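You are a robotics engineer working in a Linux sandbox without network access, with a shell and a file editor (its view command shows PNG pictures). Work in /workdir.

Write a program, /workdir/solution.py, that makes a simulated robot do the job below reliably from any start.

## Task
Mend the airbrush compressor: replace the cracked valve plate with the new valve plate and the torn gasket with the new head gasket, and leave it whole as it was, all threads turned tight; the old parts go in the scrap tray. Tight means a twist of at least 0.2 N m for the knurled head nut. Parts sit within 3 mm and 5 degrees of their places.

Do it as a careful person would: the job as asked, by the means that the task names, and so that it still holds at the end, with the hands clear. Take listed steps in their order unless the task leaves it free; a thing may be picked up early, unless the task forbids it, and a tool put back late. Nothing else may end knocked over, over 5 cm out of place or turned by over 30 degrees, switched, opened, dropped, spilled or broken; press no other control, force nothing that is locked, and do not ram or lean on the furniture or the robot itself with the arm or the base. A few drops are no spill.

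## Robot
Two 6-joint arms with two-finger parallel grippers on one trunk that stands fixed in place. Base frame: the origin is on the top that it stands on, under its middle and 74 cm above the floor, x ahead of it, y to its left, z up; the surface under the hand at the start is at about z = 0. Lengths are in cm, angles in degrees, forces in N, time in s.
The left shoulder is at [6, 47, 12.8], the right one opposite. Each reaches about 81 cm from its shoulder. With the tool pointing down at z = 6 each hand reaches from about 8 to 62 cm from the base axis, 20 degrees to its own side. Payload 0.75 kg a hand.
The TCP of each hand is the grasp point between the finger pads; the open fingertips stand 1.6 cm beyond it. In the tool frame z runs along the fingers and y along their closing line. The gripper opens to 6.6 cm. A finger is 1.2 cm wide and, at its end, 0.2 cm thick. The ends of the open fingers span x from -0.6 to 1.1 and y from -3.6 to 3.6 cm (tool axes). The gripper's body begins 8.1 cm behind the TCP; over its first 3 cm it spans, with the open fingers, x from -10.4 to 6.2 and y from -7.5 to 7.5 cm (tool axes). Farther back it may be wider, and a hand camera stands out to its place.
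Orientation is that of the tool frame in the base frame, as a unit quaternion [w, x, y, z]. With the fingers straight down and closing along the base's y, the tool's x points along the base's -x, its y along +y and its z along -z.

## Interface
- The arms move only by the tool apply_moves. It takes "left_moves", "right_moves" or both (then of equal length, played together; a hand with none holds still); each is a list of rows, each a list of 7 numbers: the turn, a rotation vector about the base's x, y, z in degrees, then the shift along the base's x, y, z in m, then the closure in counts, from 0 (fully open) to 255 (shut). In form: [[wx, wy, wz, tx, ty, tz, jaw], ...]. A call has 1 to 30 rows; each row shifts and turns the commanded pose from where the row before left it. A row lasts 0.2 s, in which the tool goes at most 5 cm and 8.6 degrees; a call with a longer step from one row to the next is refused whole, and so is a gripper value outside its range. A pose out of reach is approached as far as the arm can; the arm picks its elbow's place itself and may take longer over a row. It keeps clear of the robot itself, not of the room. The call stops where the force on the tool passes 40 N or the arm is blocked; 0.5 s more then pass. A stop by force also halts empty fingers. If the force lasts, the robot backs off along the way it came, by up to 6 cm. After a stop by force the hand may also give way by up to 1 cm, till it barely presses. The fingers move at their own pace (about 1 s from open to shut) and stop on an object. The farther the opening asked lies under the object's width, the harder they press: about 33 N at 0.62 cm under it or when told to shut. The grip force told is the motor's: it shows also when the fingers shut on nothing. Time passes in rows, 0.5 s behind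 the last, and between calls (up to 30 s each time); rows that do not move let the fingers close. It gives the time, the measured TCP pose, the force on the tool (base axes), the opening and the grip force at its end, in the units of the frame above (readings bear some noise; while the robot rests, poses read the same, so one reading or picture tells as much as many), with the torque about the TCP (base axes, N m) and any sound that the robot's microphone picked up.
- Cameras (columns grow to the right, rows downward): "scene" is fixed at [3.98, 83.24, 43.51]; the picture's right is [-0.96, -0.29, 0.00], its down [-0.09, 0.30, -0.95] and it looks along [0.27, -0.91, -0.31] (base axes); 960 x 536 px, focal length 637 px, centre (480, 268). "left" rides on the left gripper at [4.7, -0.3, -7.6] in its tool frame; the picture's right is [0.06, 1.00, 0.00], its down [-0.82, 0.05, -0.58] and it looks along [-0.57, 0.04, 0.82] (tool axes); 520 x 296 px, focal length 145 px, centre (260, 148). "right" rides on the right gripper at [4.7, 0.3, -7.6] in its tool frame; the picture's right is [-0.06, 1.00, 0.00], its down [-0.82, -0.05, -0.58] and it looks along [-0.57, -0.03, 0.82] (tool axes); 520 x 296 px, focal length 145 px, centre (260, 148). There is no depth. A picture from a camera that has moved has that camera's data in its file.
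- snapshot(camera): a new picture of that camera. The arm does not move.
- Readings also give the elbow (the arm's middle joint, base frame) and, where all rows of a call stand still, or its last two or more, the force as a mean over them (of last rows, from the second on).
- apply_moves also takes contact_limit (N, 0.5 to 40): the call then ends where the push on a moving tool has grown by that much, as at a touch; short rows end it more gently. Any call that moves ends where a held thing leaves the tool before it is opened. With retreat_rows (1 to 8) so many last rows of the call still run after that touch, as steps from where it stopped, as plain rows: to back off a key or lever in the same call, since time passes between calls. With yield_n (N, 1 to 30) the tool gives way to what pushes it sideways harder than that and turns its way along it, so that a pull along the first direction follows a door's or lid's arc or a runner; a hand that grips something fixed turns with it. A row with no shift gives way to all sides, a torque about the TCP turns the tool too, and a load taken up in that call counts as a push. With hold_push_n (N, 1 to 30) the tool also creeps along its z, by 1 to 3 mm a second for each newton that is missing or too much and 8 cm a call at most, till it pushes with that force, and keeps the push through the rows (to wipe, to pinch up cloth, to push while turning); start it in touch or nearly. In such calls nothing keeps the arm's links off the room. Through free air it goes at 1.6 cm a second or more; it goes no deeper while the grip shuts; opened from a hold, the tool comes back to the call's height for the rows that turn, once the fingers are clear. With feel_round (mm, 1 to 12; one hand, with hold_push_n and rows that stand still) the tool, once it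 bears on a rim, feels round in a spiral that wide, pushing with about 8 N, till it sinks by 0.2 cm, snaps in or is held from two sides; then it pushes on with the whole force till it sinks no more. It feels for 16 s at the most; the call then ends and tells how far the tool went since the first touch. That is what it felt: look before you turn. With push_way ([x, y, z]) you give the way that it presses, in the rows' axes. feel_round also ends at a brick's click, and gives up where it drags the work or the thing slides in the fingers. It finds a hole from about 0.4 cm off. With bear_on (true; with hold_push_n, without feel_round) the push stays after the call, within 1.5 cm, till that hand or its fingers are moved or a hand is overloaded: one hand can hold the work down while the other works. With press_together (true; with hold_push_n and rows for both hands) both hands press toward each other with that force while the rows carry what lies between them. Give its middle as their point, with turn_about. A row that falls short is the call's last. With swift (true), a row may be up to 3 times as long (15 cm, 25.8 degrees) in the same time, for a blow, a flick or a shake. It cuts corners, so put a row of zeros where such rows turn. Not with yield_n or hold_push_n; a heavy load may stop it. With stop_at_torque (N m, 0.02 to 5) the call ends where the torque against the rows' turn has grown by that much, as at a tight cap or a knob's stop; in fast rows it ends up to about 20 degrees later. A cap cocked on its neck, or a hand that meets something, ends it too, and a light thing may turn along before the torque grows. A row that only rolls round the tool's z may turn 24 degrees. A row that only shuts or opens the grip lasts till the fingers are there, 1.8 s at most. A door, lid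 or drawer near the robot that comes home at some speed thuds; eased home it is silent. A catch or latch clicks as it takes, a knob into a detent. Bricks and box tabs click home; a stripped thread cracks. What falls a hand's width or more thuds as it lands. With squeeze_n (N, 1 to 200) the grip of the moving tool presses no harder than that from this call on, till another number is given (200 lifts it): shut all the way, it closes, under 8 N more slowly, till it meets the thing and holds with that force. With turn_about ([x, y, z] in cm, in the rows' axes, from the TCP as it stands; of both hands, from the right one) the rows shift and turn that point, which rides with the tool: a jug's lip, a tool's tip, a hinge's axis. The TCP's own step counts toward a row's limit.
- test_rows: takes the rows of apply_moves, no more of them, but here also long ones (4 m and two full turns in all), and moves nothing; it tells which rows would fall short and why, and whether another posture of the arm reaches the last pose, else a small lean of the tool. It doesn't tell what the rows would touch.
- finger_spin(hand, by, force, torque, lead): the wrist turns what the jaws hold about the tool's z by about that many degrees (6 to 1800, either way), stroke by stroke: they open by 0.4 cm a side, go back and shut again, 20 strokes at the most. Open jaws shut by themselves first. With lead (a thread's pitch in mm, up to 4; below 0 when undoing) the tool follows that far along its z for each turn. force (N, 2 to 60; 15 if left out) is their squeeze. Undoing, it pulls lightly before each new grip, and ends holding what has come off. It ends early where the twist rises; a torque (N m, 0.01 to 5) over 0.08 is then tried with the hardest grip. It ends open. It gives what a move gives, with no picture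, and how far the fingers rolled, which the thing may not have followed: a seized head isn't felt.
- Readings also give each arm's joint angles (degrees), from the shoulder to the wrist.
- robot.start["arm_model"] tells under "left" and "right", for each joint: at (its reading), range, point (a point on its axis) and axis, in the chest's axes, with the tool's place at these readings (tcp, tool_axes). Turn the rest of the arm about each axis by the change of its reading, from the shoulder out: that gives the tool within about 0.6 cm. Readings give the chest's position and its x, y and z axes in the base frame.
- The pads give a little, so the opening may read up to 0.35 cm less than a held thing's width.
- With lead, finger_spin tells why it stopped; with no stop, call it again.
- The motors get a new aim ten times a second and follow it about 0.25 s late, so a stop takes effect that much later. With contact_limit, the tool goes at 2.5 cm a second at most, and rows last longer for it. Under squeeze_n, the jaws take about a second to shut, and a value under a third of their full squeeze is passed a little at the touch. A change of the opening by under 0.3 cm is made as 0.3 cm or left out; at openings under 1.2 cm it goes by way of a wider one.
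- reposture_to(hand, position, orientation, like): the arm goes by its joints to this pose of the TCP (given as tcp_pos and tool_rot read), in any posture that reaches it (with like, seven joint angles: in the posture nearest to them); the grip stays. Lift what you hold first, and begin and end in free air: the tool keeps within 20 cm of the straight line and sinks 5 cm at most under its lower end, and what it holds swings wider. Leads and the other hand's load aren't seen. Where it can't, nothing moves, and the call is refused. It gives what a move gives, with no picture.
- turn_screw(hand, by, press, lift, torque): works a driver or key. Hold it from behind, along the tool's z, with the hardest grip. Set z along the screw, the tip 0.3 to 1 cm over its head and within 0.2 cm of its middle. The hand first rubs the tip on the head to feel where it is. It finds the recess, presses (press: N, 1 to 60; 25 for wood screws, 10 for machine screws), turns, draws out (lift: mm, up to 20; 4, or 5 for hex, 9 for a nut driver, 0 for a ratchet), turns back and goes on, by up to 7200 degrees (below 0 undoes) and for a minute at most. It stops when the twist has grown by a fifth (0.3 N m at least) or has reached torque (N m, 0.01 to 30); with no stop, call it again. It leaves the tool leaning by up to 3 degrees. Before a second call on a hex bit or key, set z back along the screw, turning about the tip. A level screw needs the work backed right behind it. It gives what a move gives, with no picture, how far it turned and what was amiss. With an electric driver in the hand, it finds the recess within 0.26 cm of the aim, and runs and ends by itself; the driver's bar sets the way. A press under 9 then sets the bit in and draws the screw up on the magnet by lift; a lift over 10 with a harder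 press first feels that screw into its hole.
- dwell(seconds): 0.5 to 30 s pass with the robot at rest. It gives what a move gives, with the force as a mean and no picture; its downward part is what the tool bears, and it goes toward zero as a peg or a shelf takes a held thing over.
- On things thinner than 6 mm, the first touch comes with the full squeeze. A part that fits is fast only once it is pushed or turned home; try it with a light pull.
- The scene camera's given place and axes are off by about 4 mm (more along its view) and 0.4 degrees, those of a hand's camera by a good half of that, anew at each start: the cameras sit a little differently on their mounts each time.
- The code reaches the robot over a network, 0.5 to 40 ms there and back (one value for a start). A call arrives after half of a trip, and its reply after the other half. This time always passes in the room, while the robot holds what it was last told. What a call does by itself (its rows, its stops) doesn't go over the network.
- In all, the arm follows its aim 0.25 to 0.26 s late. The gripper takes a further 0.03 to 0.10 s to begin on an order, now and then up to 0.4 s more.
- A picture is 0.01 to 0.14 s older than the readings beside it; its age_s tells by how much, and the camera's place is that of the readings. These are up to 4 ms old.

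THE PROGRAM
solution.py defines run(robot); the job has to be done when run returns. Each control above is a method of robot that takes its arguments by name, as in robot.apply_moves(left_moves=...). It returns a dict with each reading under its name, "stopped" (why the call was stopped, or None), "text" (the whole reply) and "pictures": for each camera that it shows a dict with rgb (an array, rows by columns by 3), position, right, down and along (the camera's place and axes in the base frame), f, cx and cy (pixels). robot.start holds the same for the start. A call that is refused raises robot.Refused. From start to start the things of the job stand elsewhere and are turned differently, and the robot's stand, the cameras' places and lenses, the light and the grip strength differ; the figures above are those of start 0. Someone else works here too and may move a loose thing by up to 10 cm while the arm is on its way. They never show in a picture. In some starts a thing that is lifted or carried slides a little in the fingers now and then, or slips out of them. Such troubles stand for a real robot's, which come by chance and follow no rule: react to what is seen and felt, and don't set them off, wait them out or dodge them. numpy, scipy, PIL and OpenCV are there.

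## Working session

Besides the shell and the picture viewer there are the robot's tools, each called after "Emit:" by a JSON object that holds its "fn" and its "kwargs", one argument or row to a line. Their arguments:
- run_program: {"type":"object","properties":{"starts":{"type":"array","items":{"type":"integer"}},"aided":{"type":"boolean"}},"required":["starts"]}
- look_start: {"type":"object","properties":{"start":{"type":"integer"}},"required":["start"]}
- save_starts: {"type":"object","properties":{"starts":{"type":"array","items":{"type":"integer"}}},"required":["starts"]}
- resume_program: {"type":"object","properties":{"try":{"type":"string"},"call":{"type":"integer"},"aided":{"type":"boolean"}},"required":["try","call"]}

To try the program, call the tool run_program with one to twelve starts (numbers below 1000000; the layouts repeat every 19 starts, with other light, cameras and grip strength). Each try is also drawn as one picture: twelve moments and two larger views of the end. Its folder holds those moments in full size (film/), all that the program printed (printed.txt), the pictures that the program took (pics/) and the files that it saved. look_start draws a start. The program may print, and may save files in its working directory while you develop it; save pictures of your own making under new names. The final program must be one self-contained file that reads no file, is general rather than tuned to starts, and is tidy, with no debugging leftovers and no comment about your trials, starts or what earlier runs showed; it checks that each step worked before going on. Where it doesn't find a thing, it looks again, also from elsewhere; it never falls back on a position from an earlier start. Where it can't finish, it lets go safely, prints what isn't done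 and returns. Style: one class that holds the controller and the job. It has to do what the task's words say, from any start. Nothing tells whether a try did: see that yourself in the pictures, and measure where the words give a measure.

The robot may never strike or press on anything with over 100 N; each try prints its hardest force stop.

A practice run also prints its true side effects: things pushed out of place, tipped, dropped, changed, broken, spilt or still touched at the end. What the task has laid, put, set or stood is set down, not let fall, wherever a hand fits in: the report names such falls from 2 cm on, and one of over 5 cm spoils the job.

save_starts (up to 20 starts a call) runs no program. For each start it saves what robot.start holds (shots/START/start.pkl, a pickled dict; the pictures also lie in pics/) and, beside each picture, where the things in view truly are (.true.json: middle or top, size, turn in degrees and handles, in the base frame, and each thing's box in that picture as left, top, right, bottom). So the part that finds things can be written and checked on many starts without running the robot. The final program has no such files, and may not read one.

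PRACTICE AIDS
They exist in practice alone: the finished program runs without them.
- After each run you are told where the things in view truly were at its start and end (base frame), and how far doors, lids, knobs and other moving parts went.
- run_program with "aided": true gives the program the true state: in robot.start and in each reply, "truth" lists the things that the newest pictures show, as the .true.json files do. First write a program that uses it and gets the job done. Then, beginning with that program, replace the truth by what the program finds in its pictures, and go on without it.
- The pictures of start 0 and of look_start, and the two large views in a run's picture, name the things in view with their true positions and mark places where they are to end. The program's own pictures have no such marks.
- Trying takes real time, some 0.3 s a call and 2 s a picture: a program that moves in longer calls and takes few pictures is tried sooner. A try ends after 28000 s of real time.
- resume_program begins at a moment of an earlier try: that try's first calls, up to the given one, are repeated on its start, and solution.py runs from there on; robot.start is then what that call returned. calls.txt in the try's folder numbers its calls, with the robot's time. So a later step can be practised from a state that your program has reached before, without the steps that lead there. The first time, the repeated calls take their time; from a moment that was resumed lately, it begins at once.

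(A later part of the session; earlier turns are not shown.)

```bash
cd /workdir/w; cat calls.py; python3 calls.py 021_start10 1113 1124; python3 calls.py 021_start10 1268 1292;  python3 calls.py 021_start3 1146 1155
```

```text
import sys,pickle,numpy as np
np.set_printoptions(precision=2,suppress=True,linewidth=220)
L=pickle.load(open(f'/workdir/runs/{sys.argv[1]}/log.pkl','rb'))['log']; a,b=int(sys.argv[2]),int(sys.argv[3])
for n,k,kw,r in L:
    if a<=n<=b and k!='snapshot':
        h='left' if 'left_moves' in kw or kw.get('hand')=='left' else 'right'; rows=np.array(kw.get(h+'_moves',[[0]*7]))
        s=rows.sum(0)
        print(n,h[0],len(rows),'turn',s[:3],'shift',s[3:6]*100,int(rows[-1,6]),'| t %.1f'%r['time'],'p',r[h+'_tcp_pos'],'F',r[h+'_wrist_force'],'T',r[h+'_ft_torque'],'w',r[h+'_grip_width'],'j6',r[h+'_joint angles'][6],(r['stopped'] or '')[:70], r['text'] if len(sys.argv)>4 else '')
1113 l 15 turn [ -4.17  10.39 329.91] shift [0. 0. 0.] 116 | t 1410.2 p [29.49, 12.29, 18.55] F [0.5, -1.7, 1.3] T [-0.01, 0.02, -0.09] w 3.57 j6 164.4  
1114 l 1 turn [0. 0. 0.] shift [0. 0. 0.] 255 | t 1411.5 p [29.45, 12.27, 18.54] F [0.7, -1.5, 0.7] T [0.08, -0.06, -0.1] w 2.52 j6 164.7  
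1115 l 28 turn [   1.39   -3.47 -109.94] shift [ 0.    0.   -0.03] 255 | t 1419.6 p [29.64, 12.25, 18.54] F [1.0, -3.1, 0.2] T [0.05, 0.11, 0.12] w 2.34 j6 55.8  
1116 l 28 turn [   1.39   -3.47 -109.94] shift [ 0.    0.   -0.03] 255 | t 1425.8 p [29.39, 12.1, 18.51] F [0.5, -1.7, 0.9] T [-0.11, -0.13, 0.15] w 2.34 j6 -54.2  
1117 l 28 turn [   1.39   -3.47 -109.94] shift [ 0.    0.   -0.03] 255 | t 1436.2 p [30.2, 11.78, 18.54] F [-0.6, 0.4, -2.5] T [0.06, 0.05, -0.11] w 2.1 j6 -161.3 stopped in row 28 (left hand): the torque grew by the amount asked; th 
1118 l 1 turn [0. 0. 0.] shift [0. 0. 0.] 116 | t 1437.2 p [30.16, 11.82, 18.54] F [-0.7, 0.8, -0.5] T [-0.05, -0.1, -0.06] w 3.6 j6 -161.1  
1119 l 4 turn [-3.18  5.82 90.86] shift [0. 0. 0.] 116 | t 1438.5 p [31.23, 12.94, 18.52] F [2.2, 7.8, 3.3] T [-0.18, 0.03, -0.35] w 3.71 j6 -71.1  
1120 l 1 turn [0. 0. 0.] shift [0. 0. 0.] 255 | t 1439.7 p [30.98, 13.52, 18.48] F [-3.2, 14.2, 4.5] T [0.13, 0.08, -0.29] w 1.5 j6 -70.3  
1121 l 3 turn [0. 0. 0.] shift [0. 0. 0.] 255 | t 1440.8 p [30.98, 13.52, 18.48] F [-2.5, 15.1, 5.2] T [0.23, 0.2, -0.28] w 1.5 j6 -70.2  
1122 l 1 turn [0. 0. 0.] shift [0. 0. 0.] 155 | t 1441.8 p [31.4, 13.2, 18.49] F [-0.5, 10.8, -1.1] T [0.17, -0.08, -0.19] w 2.66 j6 -70.2  
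1123 l 30 turn [ -5.62   8.36 187.54] shift [-0.47  0.71  4.37] 93 | t 1448.4 p [30.03, 12.65, 22.26] F [1.7, -2.2, -1.4] T [0.06, 0.01, -0.08] w 4.17 j6 117.6  
1124 l 6 turn [-0.89  1.73 34.39] shift [-0.3  -0.14  0.39] 93 | t 1450.2 p [29.73, 12.47, 22.74] F [-1.8, 1.9, -3.3] T [-0.07, -0.02, -0.1] w 4.17 j6 152.6  
1268 l 15 turn [ -7.5   17.01 329.68] shift [0. 0. 0.] 116 | t 1716.4 p [30.86, 6.34, 19.06] F [-1.7, 1.7, -2.3] T [0.02, 0.01, -0.1] w 3.53 j6 164.1  
1269 l 1 turn [0. 0. 0.] shift [0. 0. 0.] 255 | t 1717.9 p [30.85, 6.38, 19.08] F [2.6, -3.8, 3.2] T [0.19, 0.02, -0.07] w 2.48 j6 164.7  
1270 l 28 turn [   2.5    -5.67 -109.83] shift [ 0.    0.   -0.03] 255 | t 1726.1 p [30.96, 6.16, 19.06] F [0.9, -3.0, 0.5] T [-0.05, 0.12, 0.09] w 2.38 j6 55.6  
1271 l 28 turn [   2.49   -5.67 -109.83] shift [ 0.    0.   -0.03] 255 | t 1732.2 p [30.88, 6.11, 19.06] F [1.7, -4.4, 1.2] T [-0.11, 0.06, 0.12] w 2.38 j6 -54.6  
1272 l 28 turn [   2.49   -5.68 -109.82] shift [ 0.    0.   -0.03] 255 | t 1742.0 p [31.43, 5.67, 19.1] F [0.0, -3.2, -0.2] T [0.1, -0.04, 0.05] w 2.31 j6 -164.4 stopped in row 28 (left hand): the torque grew by the amount asked; th 
1273 l 1 turn [0. 0. 0.] shift [0. 0. 0.] 116 | t 1743.0 p [31.46, 5.65, 19.06] F [3.2, -4.6, 1.7] T [0.03, 0.06, 0.01] w 3.6 j6 -164.4  
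1274 l 5 turn [-3.94  7.9  93.99] shift [0. 0. 0.] 116 | t 1744.5 p [32.12, 6.43, 19.01] F [0.3, 6.9, -0.9] T [-0.15, -0.04, -0.2] w 3.67 j6 -71.0  
1275 l 1 turn [0. 0. 0.] shift [0. 0. 0.] 255 | t 1745.7 p [31.56, 6.93, 18.93] F [-4.1, 11.1, 5.5] T [0.21, 0.18, -0.09] w 2.1 j6 -70.5  
1276 l 1 turn [ 0.06 -0.13 -1.49] shift [0. 0. 0.] 255 | t 1746.4 p [31.57, 6.93, 18.93] F [-3.2, 6.6, 7.2] T [0.47, 0.38, 0.13] w 2.06 j6 -70.7  
1277 l 1 turn [ 0.06 -0.13 -1.49] shift [0. 0. 0.] 255 | t 1747.1 p [31.59, 6.91, 18.93] F [-2.2, 6.9, 7.7] T [0.42, 0.43, 0.14] w 2.06 j6 -72.5  
1278 l 1 turn [ 0.06 -0.13 -1.49] shift [0. 0. 0.] 255 | t 1747.9 p [31.61, 6.91, 18.93] F [-7.4, 14.0, 0.1] T [0.35, 0.26, 0.23] w 2.06 j6 -73.8  
1279 l 1 turn [ 0.06 -0.13 -1.49] shift [0. 0. 0.] 255 | t 1748.6 p [31.65, 6.92, 18.94] F [-4.2, 11.4, 2.2] T [0.36, 0.34, 0.23] w 2.06 j6 -75.5  
1280 l 1 turn [ 0.06 -0.13 -1.49] shift [0. 0. 0.] 255 | t 1749.4 p [31.67, 6.91, 18.94] F [-3.5, 11.6, 0.8] T [0.42, 0.37, 0.26] w 2.06 j6 -76.6  
1281 l 1 turn [ 0.06 -0.13 -1.49] shift [0. 0. 0.] 255 | t 1750.1 p [31.7, 6.89, 18.94] F [-3.5, 9.7, 3.9] T [0.38, 0.37, 0.28] w 2.06 j6 -78.2  
1282 l 1 turn [ 0.06 -0.13 -1.49] shift [0. 0. 0.] 255 | t 1750.8 p [31.71, 6.86, 18.92] F [-4.6, 11.1, 1.2] T [0.39, 0.34, 0.26] w 2.06 j6 -79.7  
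1283 l 1 turn [ 0.06 -0.13 -1.49] shift [0. 0. 0.] 255 | t 1751.6 p [31.73, 6.85, 18.92] F [-1.7, 6.8, 4.1] T [0.39, 0.34, 0.31] w 2.06 j6 -81.2  
1284 l 1 turn [ 0.06 -0.13 -1.49] shift [0. 0. 0.] 255 | t 1752.3 p [31.76, 6.81, 18.93] F [-3.9, 11.4, 0.3] T [0.31, 0.33, 0.08] w 2.06 j6 -83.0  
1285 l 1 turn [ 0.06 -0.13 -1.49] shift [0. 0. 0.] 255 | t 1753.1 p [32.44, 7.23, 18.92] F [-3.7, 13.6, -0.6] T [0.26, 0.12, 0.02] w 0.66 j6 -84.7  
1286 l 1 turn [ 0.06 -0.13 -1.49] shift [0. 0. 0.] 255 | t 1753.8 p [32.46, 7.21, 18.93] F [-0.3, 10.4, 2.7] T [0.32, 0.12, 0.05] w 0.66 j6 -86.0  
1287 l 1 turn [ 0.06 -0.13 -1.49] shift [0. 0. 0.] 255 | t 1755.2 p [32.71, 6.87, 19.01] F [-0.5, -2.0, 1.4] T [0.09, 0.03, -0.01] w 0.0 j6 -87.5 stopped in row 1 (left hand): the held thing left the tool; the comman 
1288 l 1 turn [ 0.07 -0.1  -1.49] shift [0. 0. 0.] 255 | t 1755.9 p [32.72, 6.85, 19.01] F [2.1, -1.7, 1.0] T [0.07, 0.0, 0.11] w 0.0 j6 -88.8  
1289 l 1 turn [ 0.07 -0.1  -1.49] shift [0. 0. 0.] 255 | t 1756.8 p [32.76, 6.92, 19.01] F [-1.4, 2.3, -1.0] T [-0.06, -0.09, 0.05] w 0.0 j6 -90.1  
1290 l 1 turn [ 0.07 -0.1  -1.49] shift [0. 0. 0.] 255 | t 1757.6 p [32.66, 6.98, 19.03] F [-1.9, 2.0, -1.3] T [0.09, 0.0, 0.08] w 0.0 j6 -91.7  
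1291 l 1 turn [ 0.07 -0.1  -1.49] shift [0. 0. 0.] 255 | t 1758.4 p [32.67, 6.98, 19.03] F [-1.4, 2.3, -1.4] T [0.06, -0.01, 0.09] w 0.0 j6 -93.2  
1292 l 1 turn [ 0.07 -0.1  -1.49] shift [0. 0. 0.] 255 | t 1759.2 p [32.67, 6.97, 19.04] F [-1.5, 2.0, -0.9] T [0.07, -0.02, 0.07] w 0.0 j6 -94.7  
1146 r 1 turn [0. 0. 0.] shift [0. 0. 0.] 255 | t 1560.0 p [28.72, -0.86, 19.88] F [1.1, 1.0, -0.2] T [0.04, 0.09, -0.05] w 2.52 j6 -164.5  
1147 r 28 turn [   0.86    2.53 -109.97] shift [ 0.    0.   -0.03] 255 | t 1568.5 p [28.61, -0.68, 19.86] F [3.4, 5.3, 1.2] T [-0.07, 0.08, 0.1] w 2.36 j6 -55.2  
1148 r 28 turn [   0.86    2.54 -109.97] shift [ 0.    0.   -0.03] 255 | t 1574.7 p [28.86, -0.86, 19.84] F [1.2, 1.7, -0.4] T [0.13, -0.01, 0.14] w 2.36 j6 55.0  
1149 r 28 turn [   0.86    2.54 -109.97] shift [ 0.    0.   -0.03] 255 | t 1582.4 p [28.53, 0.34, 19.86] F [1.9, 4.1, 2.1] T [-0.05, -0.04, -0.09] w 1.7 j6 147.2 stopped in row 25 (right hand): the torque grew by the amount asked; t 
1150 r 1 turn [0. 0. 0.] shift [0. 0. 0.] 116 | t 1584.2 p [28.55, 0.35, 19.86] F [2.8, 4.3, 2.1] T [-0.06, 0.1, 0.05] w 3.6 j6 147.1  
1151 r 4 turn [-2.11 -5.4  76.88] shift [0. 0. 0.] 116 | t 1585.5 p [27.4, 0.49, 19.67] F [-1.9, 4.0, 6.0] T [0.05, -0.01, -0.28] w 3.72 j6 70.5  
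1152 r 1 turn [0. 0. 0.] shift [0. 0. 0.] 255 | t 1586.9 p [28.47, -0.67, 19.83] F [-4.6, -10.9, 3.2] T [-0.09, 0.11, -0.16] w 1.1 j6 70.2  
1153 r 3 turn [0. 0. 0.] shift [0. 0. 0.] 255 | t 1588.0 p [28.52, -0.71, 19.82] F [-3.4, -10.8, 3.6] T [-0.07, 0.1, -0.22] w 1.08 j6 70.2  
1154 r 1 turn [0. 0. 0.] shift [0. 0. 0.] 171 | t 1589.2 p [28.05, -0.16, 19.71] F [-6.4, -10.8, -2.4] T [-0.16, 0.11, -0.12] w 2.32 j6 70.1  
1155 r 30 turn [ -4.95  -9.16 191.74] shift [ 0.06 -1.17  3.6 ] 93 | t 1596.1 p [28.34, -0.59, 23.48] F [2.0, 5.2, 3.4] T [-0.05, 0.06, -0.05] w 4.2 j6 -122.6  
```

```bash
cd /workdir/w; python3 calls.py 021_start11 958 1030
```

```text
958 l 15 turn [ -3.57   5.11 330.14] shift [0. 0. 0.] 116 | t 1229.7 p [24.76, 4.6, 18.42] F [-1.7, 2.5, -1.7] T [-0.04, -0.04, -0.08] w 3.56 j6 164.6  
959 l 1 turn [0. 0. 0.] shift [0. 0. 0.] 255 | t 1231.5 p [24.77, 4.46, 18.42] F [1.3, -3.8, 0.3] T [0.08, -0.01, -0.06] w 2.52 j6 164.6  
960 l 28 turn [   1.19   -1.71 -109.98] shift [ 0.    0.   -0.03] 255 | t 1239.2 p [25.05, 4.33, 18.41] F [-0.2, 0.8, -1.9] T [-0.23, -0.11, 0.11] w 2.38 j6 55.4  
961 l 28 turn [   1.19   -1.71 -109.98] shift [ 0.    0.   -0.03] 255 | t 1245.3 p [24.69, 4.21, 18.38] F [1.1, -6.1, -0.3] T [-0.12, 0.0, 0.1] w 2.35 j6 -54.5  
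962 l 28 turn [   1.19   -1.72 -109.98] shift [ 0.    0.   -0.03] 255 | t 1254.7 p [24.93, 4.2, 18.38] F [1.8, -6.7, -0.3] T [0.15, -0.03, 0.34] w 2.52 j6 -164.1  
963 l 1 turn [0. 0. 0.] shift [0. 0. 0.] 116 | t 1256.1 p [24.95, 4.22, 18.38] F [0.0, 1.3, -0.6] T [-0.07, -0.07, 0.0] w 3.61 j6 -164.2  
964 l 5 turn [-1.01  1.47 94.18] shift [0. 0. 0.] 116 | t 1257.6 p [24.92, 4.51, 18.37] F [2.1, -4.2, 1.1] T [-0.07, 0.01, -0.05] w 3.61 j6 -71.5  
965 l 1 turn [0. 0. 0.] shift [0. 0. 0.] 255 | t 1258.6 p [24.94, 4.53, 18.38] F [2.0, -4.4, 1.9] T [0.1, 0.09, -0.04] w 2.44 j6 -71.0  
966 l 1 turn [ 0.02 -0.02 -1.5 ] shift [0. 0. 0.] 255 | t 1259.3 p [24.95, 4.53, 18.38] F [1.5, -4.9, 0.1] T [0.17, 0.1, 0.33] w 2.44 j6 -71.2  
967 l 1 turn [ 0.02 -0.02 -1.5 ] shift [0. 0. 0.] 255 | t 1260.1 p [24.95, 4.53, 18.38] F [-2.3, 1.4, -0.1] T [0.07, -0.04, 0.37] w 2.44 j6 -73.0  
968 l 1 turn [ 0.02 -0.02 -1.5 ] shift [0. 0. 0.] 255 | t 1260.8 p [24.96, 4.53, 18.38] F [-2.0, 1.8, 0.6] T [-0.09, -0.1, 0.38] w 2.44 j6 -74.2  
969 l 1 turn [ 0.02 -0.02 -1.5 ] shift [0. 0. 0.] 255 | t 1261.6 p [24.99, 4.55, 18.38] F [-1.4, 1.4, -0.7] T [0.13, 0.02, 0.18] w 2.44 j6 -76.5  
970 l 1 turn [ 0.02 -0.02 -1.5 ] shift [0. 0. 0.] 255 | t 1262.3 p [25.03, 4.57, 18.38] F [-1.4, 2.3, 0.5] T [-0.08, -0.03, 0.11] w 2.44 j6 -77.8  
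971 l 1 turn [ 0.02 -0.02 -1.5 ] shift [0. 0. 0.] 255 | t 1263.1 p [25.06, 4.58, 18.37] F [1.0, -3.9, -0.3] T [0.13, -0.04, 0.26] w 2.41 j6 -79.3  
972 l 1 turn [ 0.02 -0.02 -1.5 ] shift [0. 0. 0.] 255 | t 1263.8 p [25.1, 4.59, 18.36] F [4.0, -7.6, 3.0] T [0.07, 0.08, 0.08] w 2.41 j6 -80.8  
973 l 1 turn [ 0.02 -0.02 -1.5 ] shift [0. 0. 0.] 255 | t 1264.6 p [25.15, 4.57, 18.36] F [0.8, -0.7, -0.6] T [0.11, 0.05, 0.18] w 2.38 j6 -82.3  
974 l 1 turn [ 0.02 -0.02 -1.5 ] shift [0. 0. 0.] 255 | t 1265.3 p [25.18, 4.57, 18.37] F [0.4, -0.5, 0.4] T [0.13, 0.09, 0.07] w 2.35 j6 -83.9  
975 l 1 turn [ 0.02 -0.02 -1.5 ] shift [0. 0. 0.] 255 | t 1266.1 p [25.2, 4.6, 18.38] F [1.3, 0.3, 0.5] T [0.07, 0.11, 0.13] w 2.32 j6 -85.4  
976 l 1 turn [ 0.02 -0.02 -1.5 ] shift [0. 0. 0.] 255 | t 1266.8 p [25.24, 4.6, 18.37] F [1.7, -3.5, -0.4] T [0.1, 0.05, 0.15] w 2.3 j6 -86.8  
977 l 1 turn [ 0.02 -0.02 -1.5 ] shift [0. 0. 0.] 255 | t 1267.6 p [25.27, 4.6, 18.36] F [1.9, -3.8, 0.5] T [0.14, 0.08, 0.17] w 2.3 j6 -88.1  
978 l 1 turn [ 0.02 -0.02 -1.5 ] shift [0. 0. 0.] 255 | t 1268.3 p [25.31, 4.6, 18.36] F [3.2, -4.6, 0.2] T [0.14, -0.02, 0.23] w 2.27 j6 -90.0  
979 l 1 turn [ 0.02 -0.02 -1.5 ] shift [0. 0. 0.] 255 | t 1269.1 p [25.34, 4.56, 18.36] F [2.5, -6.8, -0.5] T [0.12, 0.1, 0.26] w 2.27 j6 -91.1  
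980 l 1 turn [ 0.02 -0.02 -1.5 ] shift [0. 0. 0.] 255 | t 1269.8 p [25.37, 4.57, 18.36] F [4.5, -6.2, -1.0] T [0.08, 0.06, 0.28] w 2.27 j6 -92.6  
981 l 1 turn [ 0.02 -0.02 -1.5 ] shift [0. 0. 0.] 255 | t 1270.6 p [25.42, 4.6, 18.38] F [3.0, -5.6, -0.1] T [0.07, 0.09, 0.3] w 2.27 j6 -93.9  
982 l 1 turn [ 0.02 -0.02 -1.5 ] shift [0. 0. 0.] 255 | t 1271.4 p [25.45, 4.6, 18.38] F [5.2, -6.0, -0.5] T [0.06, 0.03, 0.35] w 2.24 j6 -95.4  
983 l 1 turn [ 0.02 -0.02 -1.5 ] shift [0. 0. 0.] 255 | t 1272.2 p [25.47, 4.6, 18.38] F [3.5, -4.9, 0.1] T [0.07, 0.07, 0.36] w 2.27 j6 -96.6  
984 l 1 turn [ 0.01 -0.02 -1.5 ] shift [0. 0. 0.] 255 | t 1272.9 p [25.49, 4.62, 18.35] F [3.5, -2.5, -1.7] T [0.14, 0.08, 0.39] w 2.27 j6 -98.4  
985 l 1 turn [ 0.01 -0.02 -1.5 ] shift [0. 0. 0.] 255 | t 1273.7 p [25.55, 4.59, 18.35] F [3.6, -7.1, 0.3] T [0.14, 0.11, 0.26] w 2.21 j6 -100.1  
986 l 1 turn [ 0.01 -0.02 -1.5 ] shift [0. 0. 0.] 255 | t 1274.4 p [25.57, 4.58, 18.35] F [1.6, -1.2, -1.9] T [0.13, 0.09, 0.42] w 2.21 j6 -101.4  
987 l 1 turn [ 0.01 -0.02 -1.5 ] shift [0. 0. 0.] 255 | t 1275.2 p [25.61, 4.57, 18.36] F [2.8, -0.6, -2.1] T [0.09, 0.08, 0.22] w 2.18 j6 -103.3  
988 l 1 turn [ 0.01 -0.02 -1.5 ] shift [0. 0. 0.] 255 | t 1275.9 p [25.64, 4.56, 18.36] F [4.1, -5.0, 0.1] T [0.08, 0.05, 0.27] w 2.16 j6 -104.6  
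989 l 1 turn [ 0.01 -0.02 -1.5 ] shift [0. 0. 0.] 255 | t 1276.7 p [25.66, 4.55, 18.36] F [3.5, -4.7, 0.4] T [0.13, 0.06, 0.31] w 2.16 j6 -105.8  
990 l 1 turn [ 0.01 -0.02 -1.5 ] shift [0. 0. 0.] 255 | t 1277.4 p [25.74, 4.5, 18.36] F [5.3, -5.0, -0.7] T [0.06, 0.03, 0.02] w 2.1 j6 -108.1  
991 l 1 turn [ 0.01 -0.02 -1.5 ] shift [0. 0. 0.] 255 | t 1278.2 p [25.77, 4.48, 18.36] F [7.2, -10.8, 1.1] T [0.04, -0.07, 0.06] w 2.07 j6 -109.4  
992 l 1 turn [ 0.01 -0.02 -1.5 ] shift [0. 0. 0.] 255 | t 1278.9 p [25.79, 4.46, 18.36] F [5.9, -10.2, -1.1] T [0.02, 0.04, 0.22] w 2.04 j6 -110.8  
993 l 1 turn [ 0.01 -0.02 -1.5 ] shift [0. 0. 0.] 255 | t 1279.7 p [25.81, 4.45, 18.35] F [6.2, -7.9, 0.2] T [0.04, 0.06, 0.07] w 1.99 j6 -112.4  
994 l 1 turn [ 0.01 -0.02 -1.5 ] shift [0. 0. 0.] 255 | t 1280.4 p [25.84, 4.43, 18.35] F [4.7, -5.3, -2.2] T [0.06, 0.02, 0.26] w 1.96 j6 -113.6  
995 l 1 turn [ 0.01 -0.02 -1.5 ] shift [0. 0. 0.] 255 | t 1281.2 p [25.87, 4.4, 18.35] F [5.2, -6.0, -2.2] T [0.08, 0.14, 0.15] w 1.93 j6 -115.5  
996 l 1 turn [ 0.01 -0.02 -1.5 ] shift [0. 0. 0.] 255 | t 1281.9 p [25.9, 4.36, 18.35] F [7.6, -9.8, 0.7] T [0.14, 0.14, 0.16] w 1.88 j6 -116.8  
997 l 1 turn [ 0.01 -0.02 -1.5 ] shift [0. 0. 0.] 255 | t 1282.7 p [25.91, 4.32, 18.34] F [6.4, -10.8, 0.3] T [0.23, 0.07, 0.19] w 1.85 j6 -118.1  
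998 l 1 turn [ 0.01 -0.02 -1.5 ] shift [0. 0. 0.] 255 | t 1283.4 p [25.92, 4.31, 18.35] F [5.2, -5.5, -1.0] T [-0.02, -0.18, 0.22] w 1.82 j6 -119.7  
999 l 1 turn [ 0.01 -0.02 -1.5 ] shift [0. 0. 0.] 255 | t 1284.2 p [25.92, 4.3, 18.36] F [3.9, -5.6, -1.0] T [-0.05, -0.22, 0.22] w 1.79 j6 -121.0  
1000 l 1 turn [ 0.01 -0.02 -1.5 ] shift [0. 0. 0.] 255 | t 1284.9 p [25.93, 4.29, 18.37] F [4.7, -7.2, -0.6] T [0.05, -0.2, 0.26] w 1.76 j6 -122.9  
1001 l 1 turn [ 0.01 -0.02 -1.5 ] shift [0. 0. 0.] 255 | t 1285.7 p [25.93, 4.29, 18.38] F [4.9, -6.8, -1.1] T [0.02, -0.24, 0.3] w 1.74 j6 -124.1  
1002 l 1 turn [ 0.01 -0.02 -1.5 ] shift [0. 0. 0.] 255 | t 1286.4 p [25.93, 4.28, 18.39] F [5.7, -7.2, -0.2] T [0.08, -0.24, 0.28] w 1.74 j6 -125.8  
1003 l 1 turn [ 0.01 -0.02 -1.5 ] shift [0. 0. 0.] 255 | t 1287.2 p [25.93, 4.27, 18.39] F [5.1, -9.6, 0.1] T [0.24, -0.13, 0.37] w 1.71 j6 -126.9  
1004 l 1 turn [ 0.01 -0.02 -1.5 ] shift [0. 0. 0.] 255 | t 1287.9 p [25.93, 4.27, 18.45] F [4.8, -8.0, -1.3] T [0.03, -0.23, 0.39] w 1.71 j6 -128.6  
1005 l 1 turn [ 0.01 -0.02 -1.5 ] shift [0. 0. 0.] 255 | t 1288.7 p [25.91, 4.26, 18.46] F [6.8, -10.0, -0.8] T [0.19, -0.05, 0.22] w 1.65 j6 -130.5  
1006 l 1 turn [ 0.01 -0.02 -1.5 ] shift [0. 0. 0.] 255 | t 1289.4 p [25.92, 4.25, 18.47] F [5.9, -9.2, -0.9] T [0.2, -0.09, 0.34] w 1.62 j6 -131.7  
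1007 l 1 turn [ 0.01 -0.02 -1.5 ] shift [0. 0. 0.] 255 | t 1290.2 p [25.92, 4.24, 18.48] F [6.6, -10.9, 0.5] T [0.15, -0.06, 0.38] w 1.62 j6 -133.2  
1008 l 1 turn [ 0.01 -0.02 -1.5 ] shift [0. 0. 0.] 255 | t 1290.9 p [25.91, 4.23, 18.49] F [6.9, -9.9, 0.4] T [0.18, -0.06, 0.46] w 1.6 j6 -134.6  
1009 l 1 turn [ 0.01 -0.02 -1.5 ] shift [0. 0. 0.] 255 | t 1291.7 p [25.98, 4.12, 18.63] F [6.4, -12.0, -0.3] T [-0.17, -0.09, 0.16] w 0.76 j6 -136.4  
1010 l 1 turn [ 0.01 -0.02 -1.5 ] shift [0. 0. 0.] 255 | t 1292.7 p [26.6, 4.1, 18.65] F [0.2, 0.2, -4.7] T [-0.13, -0.17, -0.01] w 0.0 j6 -136.9 stopped in row 1 (left hand): the held thing left the tool; the comman 
1011 l 1 turn [ 0.07 -0.08 -1.5 ] shift [0. 0. 0.] 255 | t 1293.4 p [26.61, 4.11, 18.66] F [-0.3, 1.2, -3.7] T [-0.2, -0.02, 0.18] w 0.0 j6 -137.8  
1012 l 1 turn [ 0.07 -0.08 -1.5 ] shift [0. 0. 0.] 255 | t 1294.1 p [26.62, 4.13, 18.68] F [0.3, 0.1, -3.9] T [-0.18, -0.01, 0.09] w 0.0 j6 -139.2  
1013 l 1 turn [ 0.07 -0.08 -1.5 ] shift [0. 0. 0.] 255 | t 1294.9 p [26.61, 4.13, 18.69] F [1.2, -0.4, -2.4] T [0.06, -0.06, 0.09] w 0.0 j6 -140.8  
1014 l 1 turn [ 0.07 -0.08 -1.5 ] shift [0. 0. 0.] 255 | t 1295.6 p [26.61, 4.11, 18.73] F [-0.3, 2.1, -4.6] T [-0.19, -0.03, 0.1] w 0.0 j6 -142.3  
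1015 l 1 turn [ 0.07 -0.08 -1.5 ] shift [0. 0. 0.] 255 | t 1296.4 p [26.62, 4.13, 18.75] F [0.1, 1.3, -3.9] T [-0.15, -0.02, 0.16] w 0.0 j6 -143.7  
1016 l 1 turn [ 0.07 -0.08 -1.5 ] shift [0. 0. 0.] 255 | t 1297.1 p [26.63, 4.12, 18.75] F [4.6, -7.3, 3.5] T [0.07, 0.1, 0.11] w 0.0 j6 -145.1  
1017 l 1 turn [ 0.07 -0.08 -1.5 ] shift [0. 0. 0.] 255 | t 1297.9 p [26.63, 4.09, 18.75] F [1.7, -3.5, -1.0] T [0.16, 0.02, 0.16] w 0.0 j6 -146.6  
1018 l 1 turn [ 0.07 -0.08 -1.5 ] shift [0. 0. 0.] 255 | t 1298.6 p [26.64, 4.07, 18.76] F [2.6, -5.2, 0.2] T [0.14, 0.1, 0.17] w 0.0 j6 -148.0  
1019 l 1 turn [ 0.07 -0.08 -1.5 ] shift [0. 0. 0.] 255 | t 1299.4 p [26.66, 4.07, 18.76] F [2.6, -3.5, -3.0] T [0.09, 0.09, 0.16] w 0.0 j6 -149.4  
1020 l 1 turn [ 0.07 -0.08 -1.5 ] shift [0. 0. 0.] 255 | t 1300.1 p [26.67, 4.05, 18.77] F [3.3, -6.2, -0.1] T [0.14, 0.12, 0.18] w 0.0 j6 -151.1  
1021 l 1 turn [ 0.07 -0.08 -1.5 ] shift [0. 0. 0.] 255 | t 1300.9 p [26.67, 4.03, 18.77] F [2.8, -6.2, -0.5] T [0.14, 0.12, 0.2] w 0.0 j6 -152.5  
1022 l 1 turn [ 0.07 -0.08 -1.5 ] shift [0. 0. 0.] 255 | t 1301.6 p [26.67, 4.01, 18.76] F [3.7, -5.8, -1.1] T [0.13, 0.11, 0.17] w 0.0 j6 -154.2  
1023 l 1 turn [ 0.07 -0.08 -1.5 ] shift [0. 0. 0.] 255 | t 1302.4 p [26.68, 3.99, 18.77] F [5.5, -10.0, 2.0] T [0.12, 0.15, 0.17] w 0.0 j6 -155.5  
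1024 l 1 turn [ 0.07 -0.08 -1.5 ] shift [0. 0. 0.] 255 | t 1303.3 p [26.68, 3.97, 18.77] F [5.0, -10.3, 4.2] T [0.08, 0.1, 0.15] w 0.0 j6 -156.9  
1025 l 1 turn [0. 0. 0.] shift [0. 0. 0.] 116 | t 1305.5 p [26.79, 3.89, 18.77] F [1.4, -4.2, 1.6] T [0.08, -0.01, -0.01] w 3.61 j6 -157.1  
1026 l 15 turn [-14.06  17.53 321.32] shift [0. 0. 0.] 116 | t 1309.1 p [26.4, 4.56, 18.82] F [-3.2, 8.8, -3.2] T [-0.05, -0.08, -0.05] w 3.61 j6 163.9  
1027 l 1 turn [0. 0. 0.] shift [0. 0. 0.] 255 | t 1311.8 p [26.51, 4.32, 18.77] F [1.8, -2.7, 2.5] T [0.06, 0.05, -0.07] w 0.0 j6 164.3  
1028 l 3 turn [0. 0. 0.] shift [0. 0. 0.] 255 | t 1313.0 p [26.5, 4.32, 18.76] F [1.5, -3.0, 2.4] T [0.12, 0.08, -0.06] w 0.0 j6 164.3  
1029 l 1 turn [0. 0. 0.] shift [0. 0. 0.] 212 | t 1314.0 p [26.48, 4.32, 18.75] F [0.3, -0.7, 0.4] T [-0.08, -0.11, -0.04] w 1.09 j6 164.3  
1030 l 6 turn [  2.82   1.32 -16.31] shift [-1.86  0.41  4.21] 93 | t 1315.8 p [24.73, 4.82, 22.99] F [-3.5, 8.5, -4.7] T [-0.07, -0.06, 0.07] w 4.2 j6 150.1  
```

```bash
cd /workdir/runs; for s in 2 5 6 8 11; do echo == $s; grep -E "stroke stopped|tight|idle|Once" 021_start$s/trace.txt | sed 's/stopped in row.*measured one//' | cut -c1-220; done; echo; awk '/STEP 5 /,/STEP 6 /' 021_start13/trace.txt | cut -c1-220 | head -70
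```

```text
== 2
>> Once more: the head gasket is not seen in its place.
>> Once more: the second sleeve is not seen in its place.
STEP 15 screw the first nut tight call 851 time 998.0
>> idle [0.08 0.05 0.08 0.05 0.09]
>> stroke  2335.3 -0.17956224579982324 19.134379930267997
>> tight 0.08 [0.   0.24 0.26 0.3  0.27 0.34 0.34 0.35 0.38 0.39 0.39]
>> Done: screw the first nut tight.
STEP 16 screw the second nut tight call 984 time 1275.7
>> idle [0.07 0.05 0.08 0.06 0.05]
>> stroke  2310.8000000000006 -0.038800929871522526 18.776508360558843
>> tight 0.08 [0.   0.34 0.35 0.36 0.37 0.39 0.41]
>> Done: screw the second nut tight.
== 5
STEP 15 screw the first nut tight call 839 time 951.5
>> idle [0.04 0.08 0.05 0.08 0.09]
>> stroke  2343.7 -0.16851658260094646 19.454201983959862
>> tight 0.08085576599036197 [0.   0.28 0.28 0.31 0.32 0.32 0.38 0.35 0.37 0.43 0.41]
>> Done: screw the first nut tight.
STEP 16 screw the second nut tight call 1009 time 1269.3
>> idle [0.07 0.1  0.09 0.09 0.12]
>> tight 0.09256121326528464 [0.   0.41 0.41]
>> Done: screw the second nut tight.
== 6
STEP 15 screw the first nut tight call 854 time 985.1
>> idle [0.11 0.07 0.07 0.06 0.07]
>> tight 0.08 [0.   0.25 0.25 0.31 0.36 0.36 0.36 0.39 0.41]
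>> Done: screw the first nut tight.
STEP 16 screw the second nut tight call 1008 time 1284.8
>> idle [0.08 0.08 0.12 0.14 0.11]
>> stroke  2346.6999999999994 -0.0822850773944292 19.118692048219668
>> tight 0.10647777482193256 [0.   0.34 0.37 0.38 0.41 0.41 0.47 0.51]
>> Done: screw the second nut tight.
== 8
>> Once more: the first sleeve has slipped out of the fingers.
>> Once more: the fingers did not shut on the cylinder head.
STEP 15 screw the first nut tight call 965 time 1085.0
>> idle [0.1  0.07 0.09 0.09 0.1 ]
>> tight 0.09104064982079497 [0.   0.26 0.33 0.32 0.35 0.31 0.38 0.37 0.41 0.44]
>> Done: screw the first nut tight.
STEP 16 screw the second nut tight call 1120 time 1398.1
>> idle [0.05 0.03 0.1  0.05 0.11]
>> stroke  2277.7000000000007 -0.10557007893878094 18.979745452022513
>> tight 0.08 [0.   0.15 0.09 0.15 0.14 0.19 0.18 0.3  0.29 0.28 0.3  0.29 0.29 0.34 0.38 0.36 0.44 0.43]
>> Done: screw the second nut tight.
== 11
STEP 15 screw the first nut tight call 846 time 989.1
>> Once more: the first nut has moved.
STEP 15 screw the first nut tight call 850 time 997.8
>> Once more: the first nut has moved.
STEP 15 screw the first nut tight call 852 time 1000.7
>> idle [0.08 0.07 0.08 0.07 0.05]
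>> tight 0.08 [ 0.    0.33  0.37  0.38  0.18  0.11  0.26  0.08  0.18  0.07  0.13  0.15  0.17  0.23  0.26  0.28  0.3   0.35  0.36  0.39  0.26  0.42  0.22  0.27  0.31  0.02  0.06  0.22  0.07  0.26  0.15  0.16  0.19
>> Once more: the fingers did not shut on the first nut.
STEP 15 screw the first nut tight call 1029 time 1314.0
>> Once more: the compressor has moved.
STEP 15 screw the first nut tight call 1031 time 1315.8
>> idle [0.1  0.06 0.09 0.12 0.05]
>> stroke  2336.7000000000003 -0.13960630236138613 19.5285794560969
>> tight 0.08872699547533941 [0.   0.36 0.36 0.38 0.39 0.39 0.44 0.49]
>> Done: screw the first nut tight.
STEP 16 screw the second nut tight call 1069 time 1355.6
>> Once more: the second nut has slipped out of the fingers.
STEP 16 screw the second nut tight call 1094 time 1381.0
>> idle [0.07 0.09 0.08 0.07 0.12]
>> tight 0.08008433556762633 [ 0.    0.31  0.31  0.36  0.34  0.38  0.26  0.21  0.27  0.17  0.11  0.11  0.12  0.16  0.17  0.2   0.27  0.31  0.29  0.36  0.41  0.39  0.29  0.4   0.35  0.19  0.17  0.06  0.07  0.11  0.17  0.1
>> Once more: the fingers did not shut on the second nut.
STEP 16 screw the second nut tight call 1265 time 1679.2
>> Once more: the compressor has moved.
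STEP 16 screw the second nut tight call 1267 time 1680.7
>> idle [0.12 0.12 0.1  0.09 0.13]
>> stroke  2199.3999999999996 -0.15099165686768576 19.31761675177558
>> tight 0.12054980344886523 [0.   0.25 0.28 0.36 0.37 0.36 0.39 0.4  0.42 0.43 0.46]
>> Done: screw the second nut tight.

STEP 5 take the head cover off call 270 time 396.2
 route head cover park right park lean 8 to [ 15. -31.   0.] -50 cpu 0.0
  travel 271 right [38.19 -4.48 22.67  7.97 -0.65 32.49] miss [-0.45 -0.16  0.39] [ 0.09 -0.2  -0.3 ]
  sight 272 compressor  True 0.69 1 chg [ 0.   -0.    0.    0.    0.    0.01] off [-0.22 -0.09  0.38]
  lower 276 calls 4 until 1.90 got 1.93 miss [0.02 0.05] [-0.95  0.62 -0.07] F [9.0, 11.2, 3.4]
  sight 277 compressor  True 0.74 1 chg [-0.    0.    0.    0.    0.    0.01] off [-0.22 -0.09  0.39]
  lower 284 calls 7 until 0.00 got -0.13 miss [-0.03  0.03] [-0.11 -0.01  0.01] F [8.4, 9.1, 2.9]
  shut 285 head cover 5.48 32.7
  lift 292 calls 7 True [-0.04 -0.02  5.44] F [-8.7, -10.7, -6.2]
  sight 293 head cover right True 0.81 1 chg [ 0.    0.02  0.   -0.04 -0.09  0.02] ERR [ 0.02  0.06 -0.06] true [38.2, -4.6, 21.3] yaw -95.0 tilt 0
  travel 294 right [ 15.08 -31.13   5.14   6.11   5.13  70.13] miss [0.33 0.11 0.26] [ 0.37 -0.37 -0.61]
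  sight 295 head cover right True 0.82 1 chg [ 0.03  0.01  0.04 -0.02  0.03 -0.13] ERR [0.16 0.02 0.  ] true [15.1, -31.0, 4.3] yaw -51.0 tilt 1
  lower 302 calls 7 until -1.00 got 0.20 miss [-0.03  0.01] [ 0.26 -0.25  0.41] F [0.2, 0.1, 10.1]
  lift 307 calls 4 True [-0.03 -0.1   2.2 ] F [-0.7, -0.1, -4.4]
  sight 308 head cover table True 0.83 1 chg [ 0.   -0.1  -0.1  -0.17  0.    0.02] ERR [ 0.09 -0.02  0.  ] true [14.7, -31.1, 0.6] yaw -50.0 tilt 0
>> Done: take the head cover off.
STEP 6 take the cylinder head off call 308 time 434.5
```

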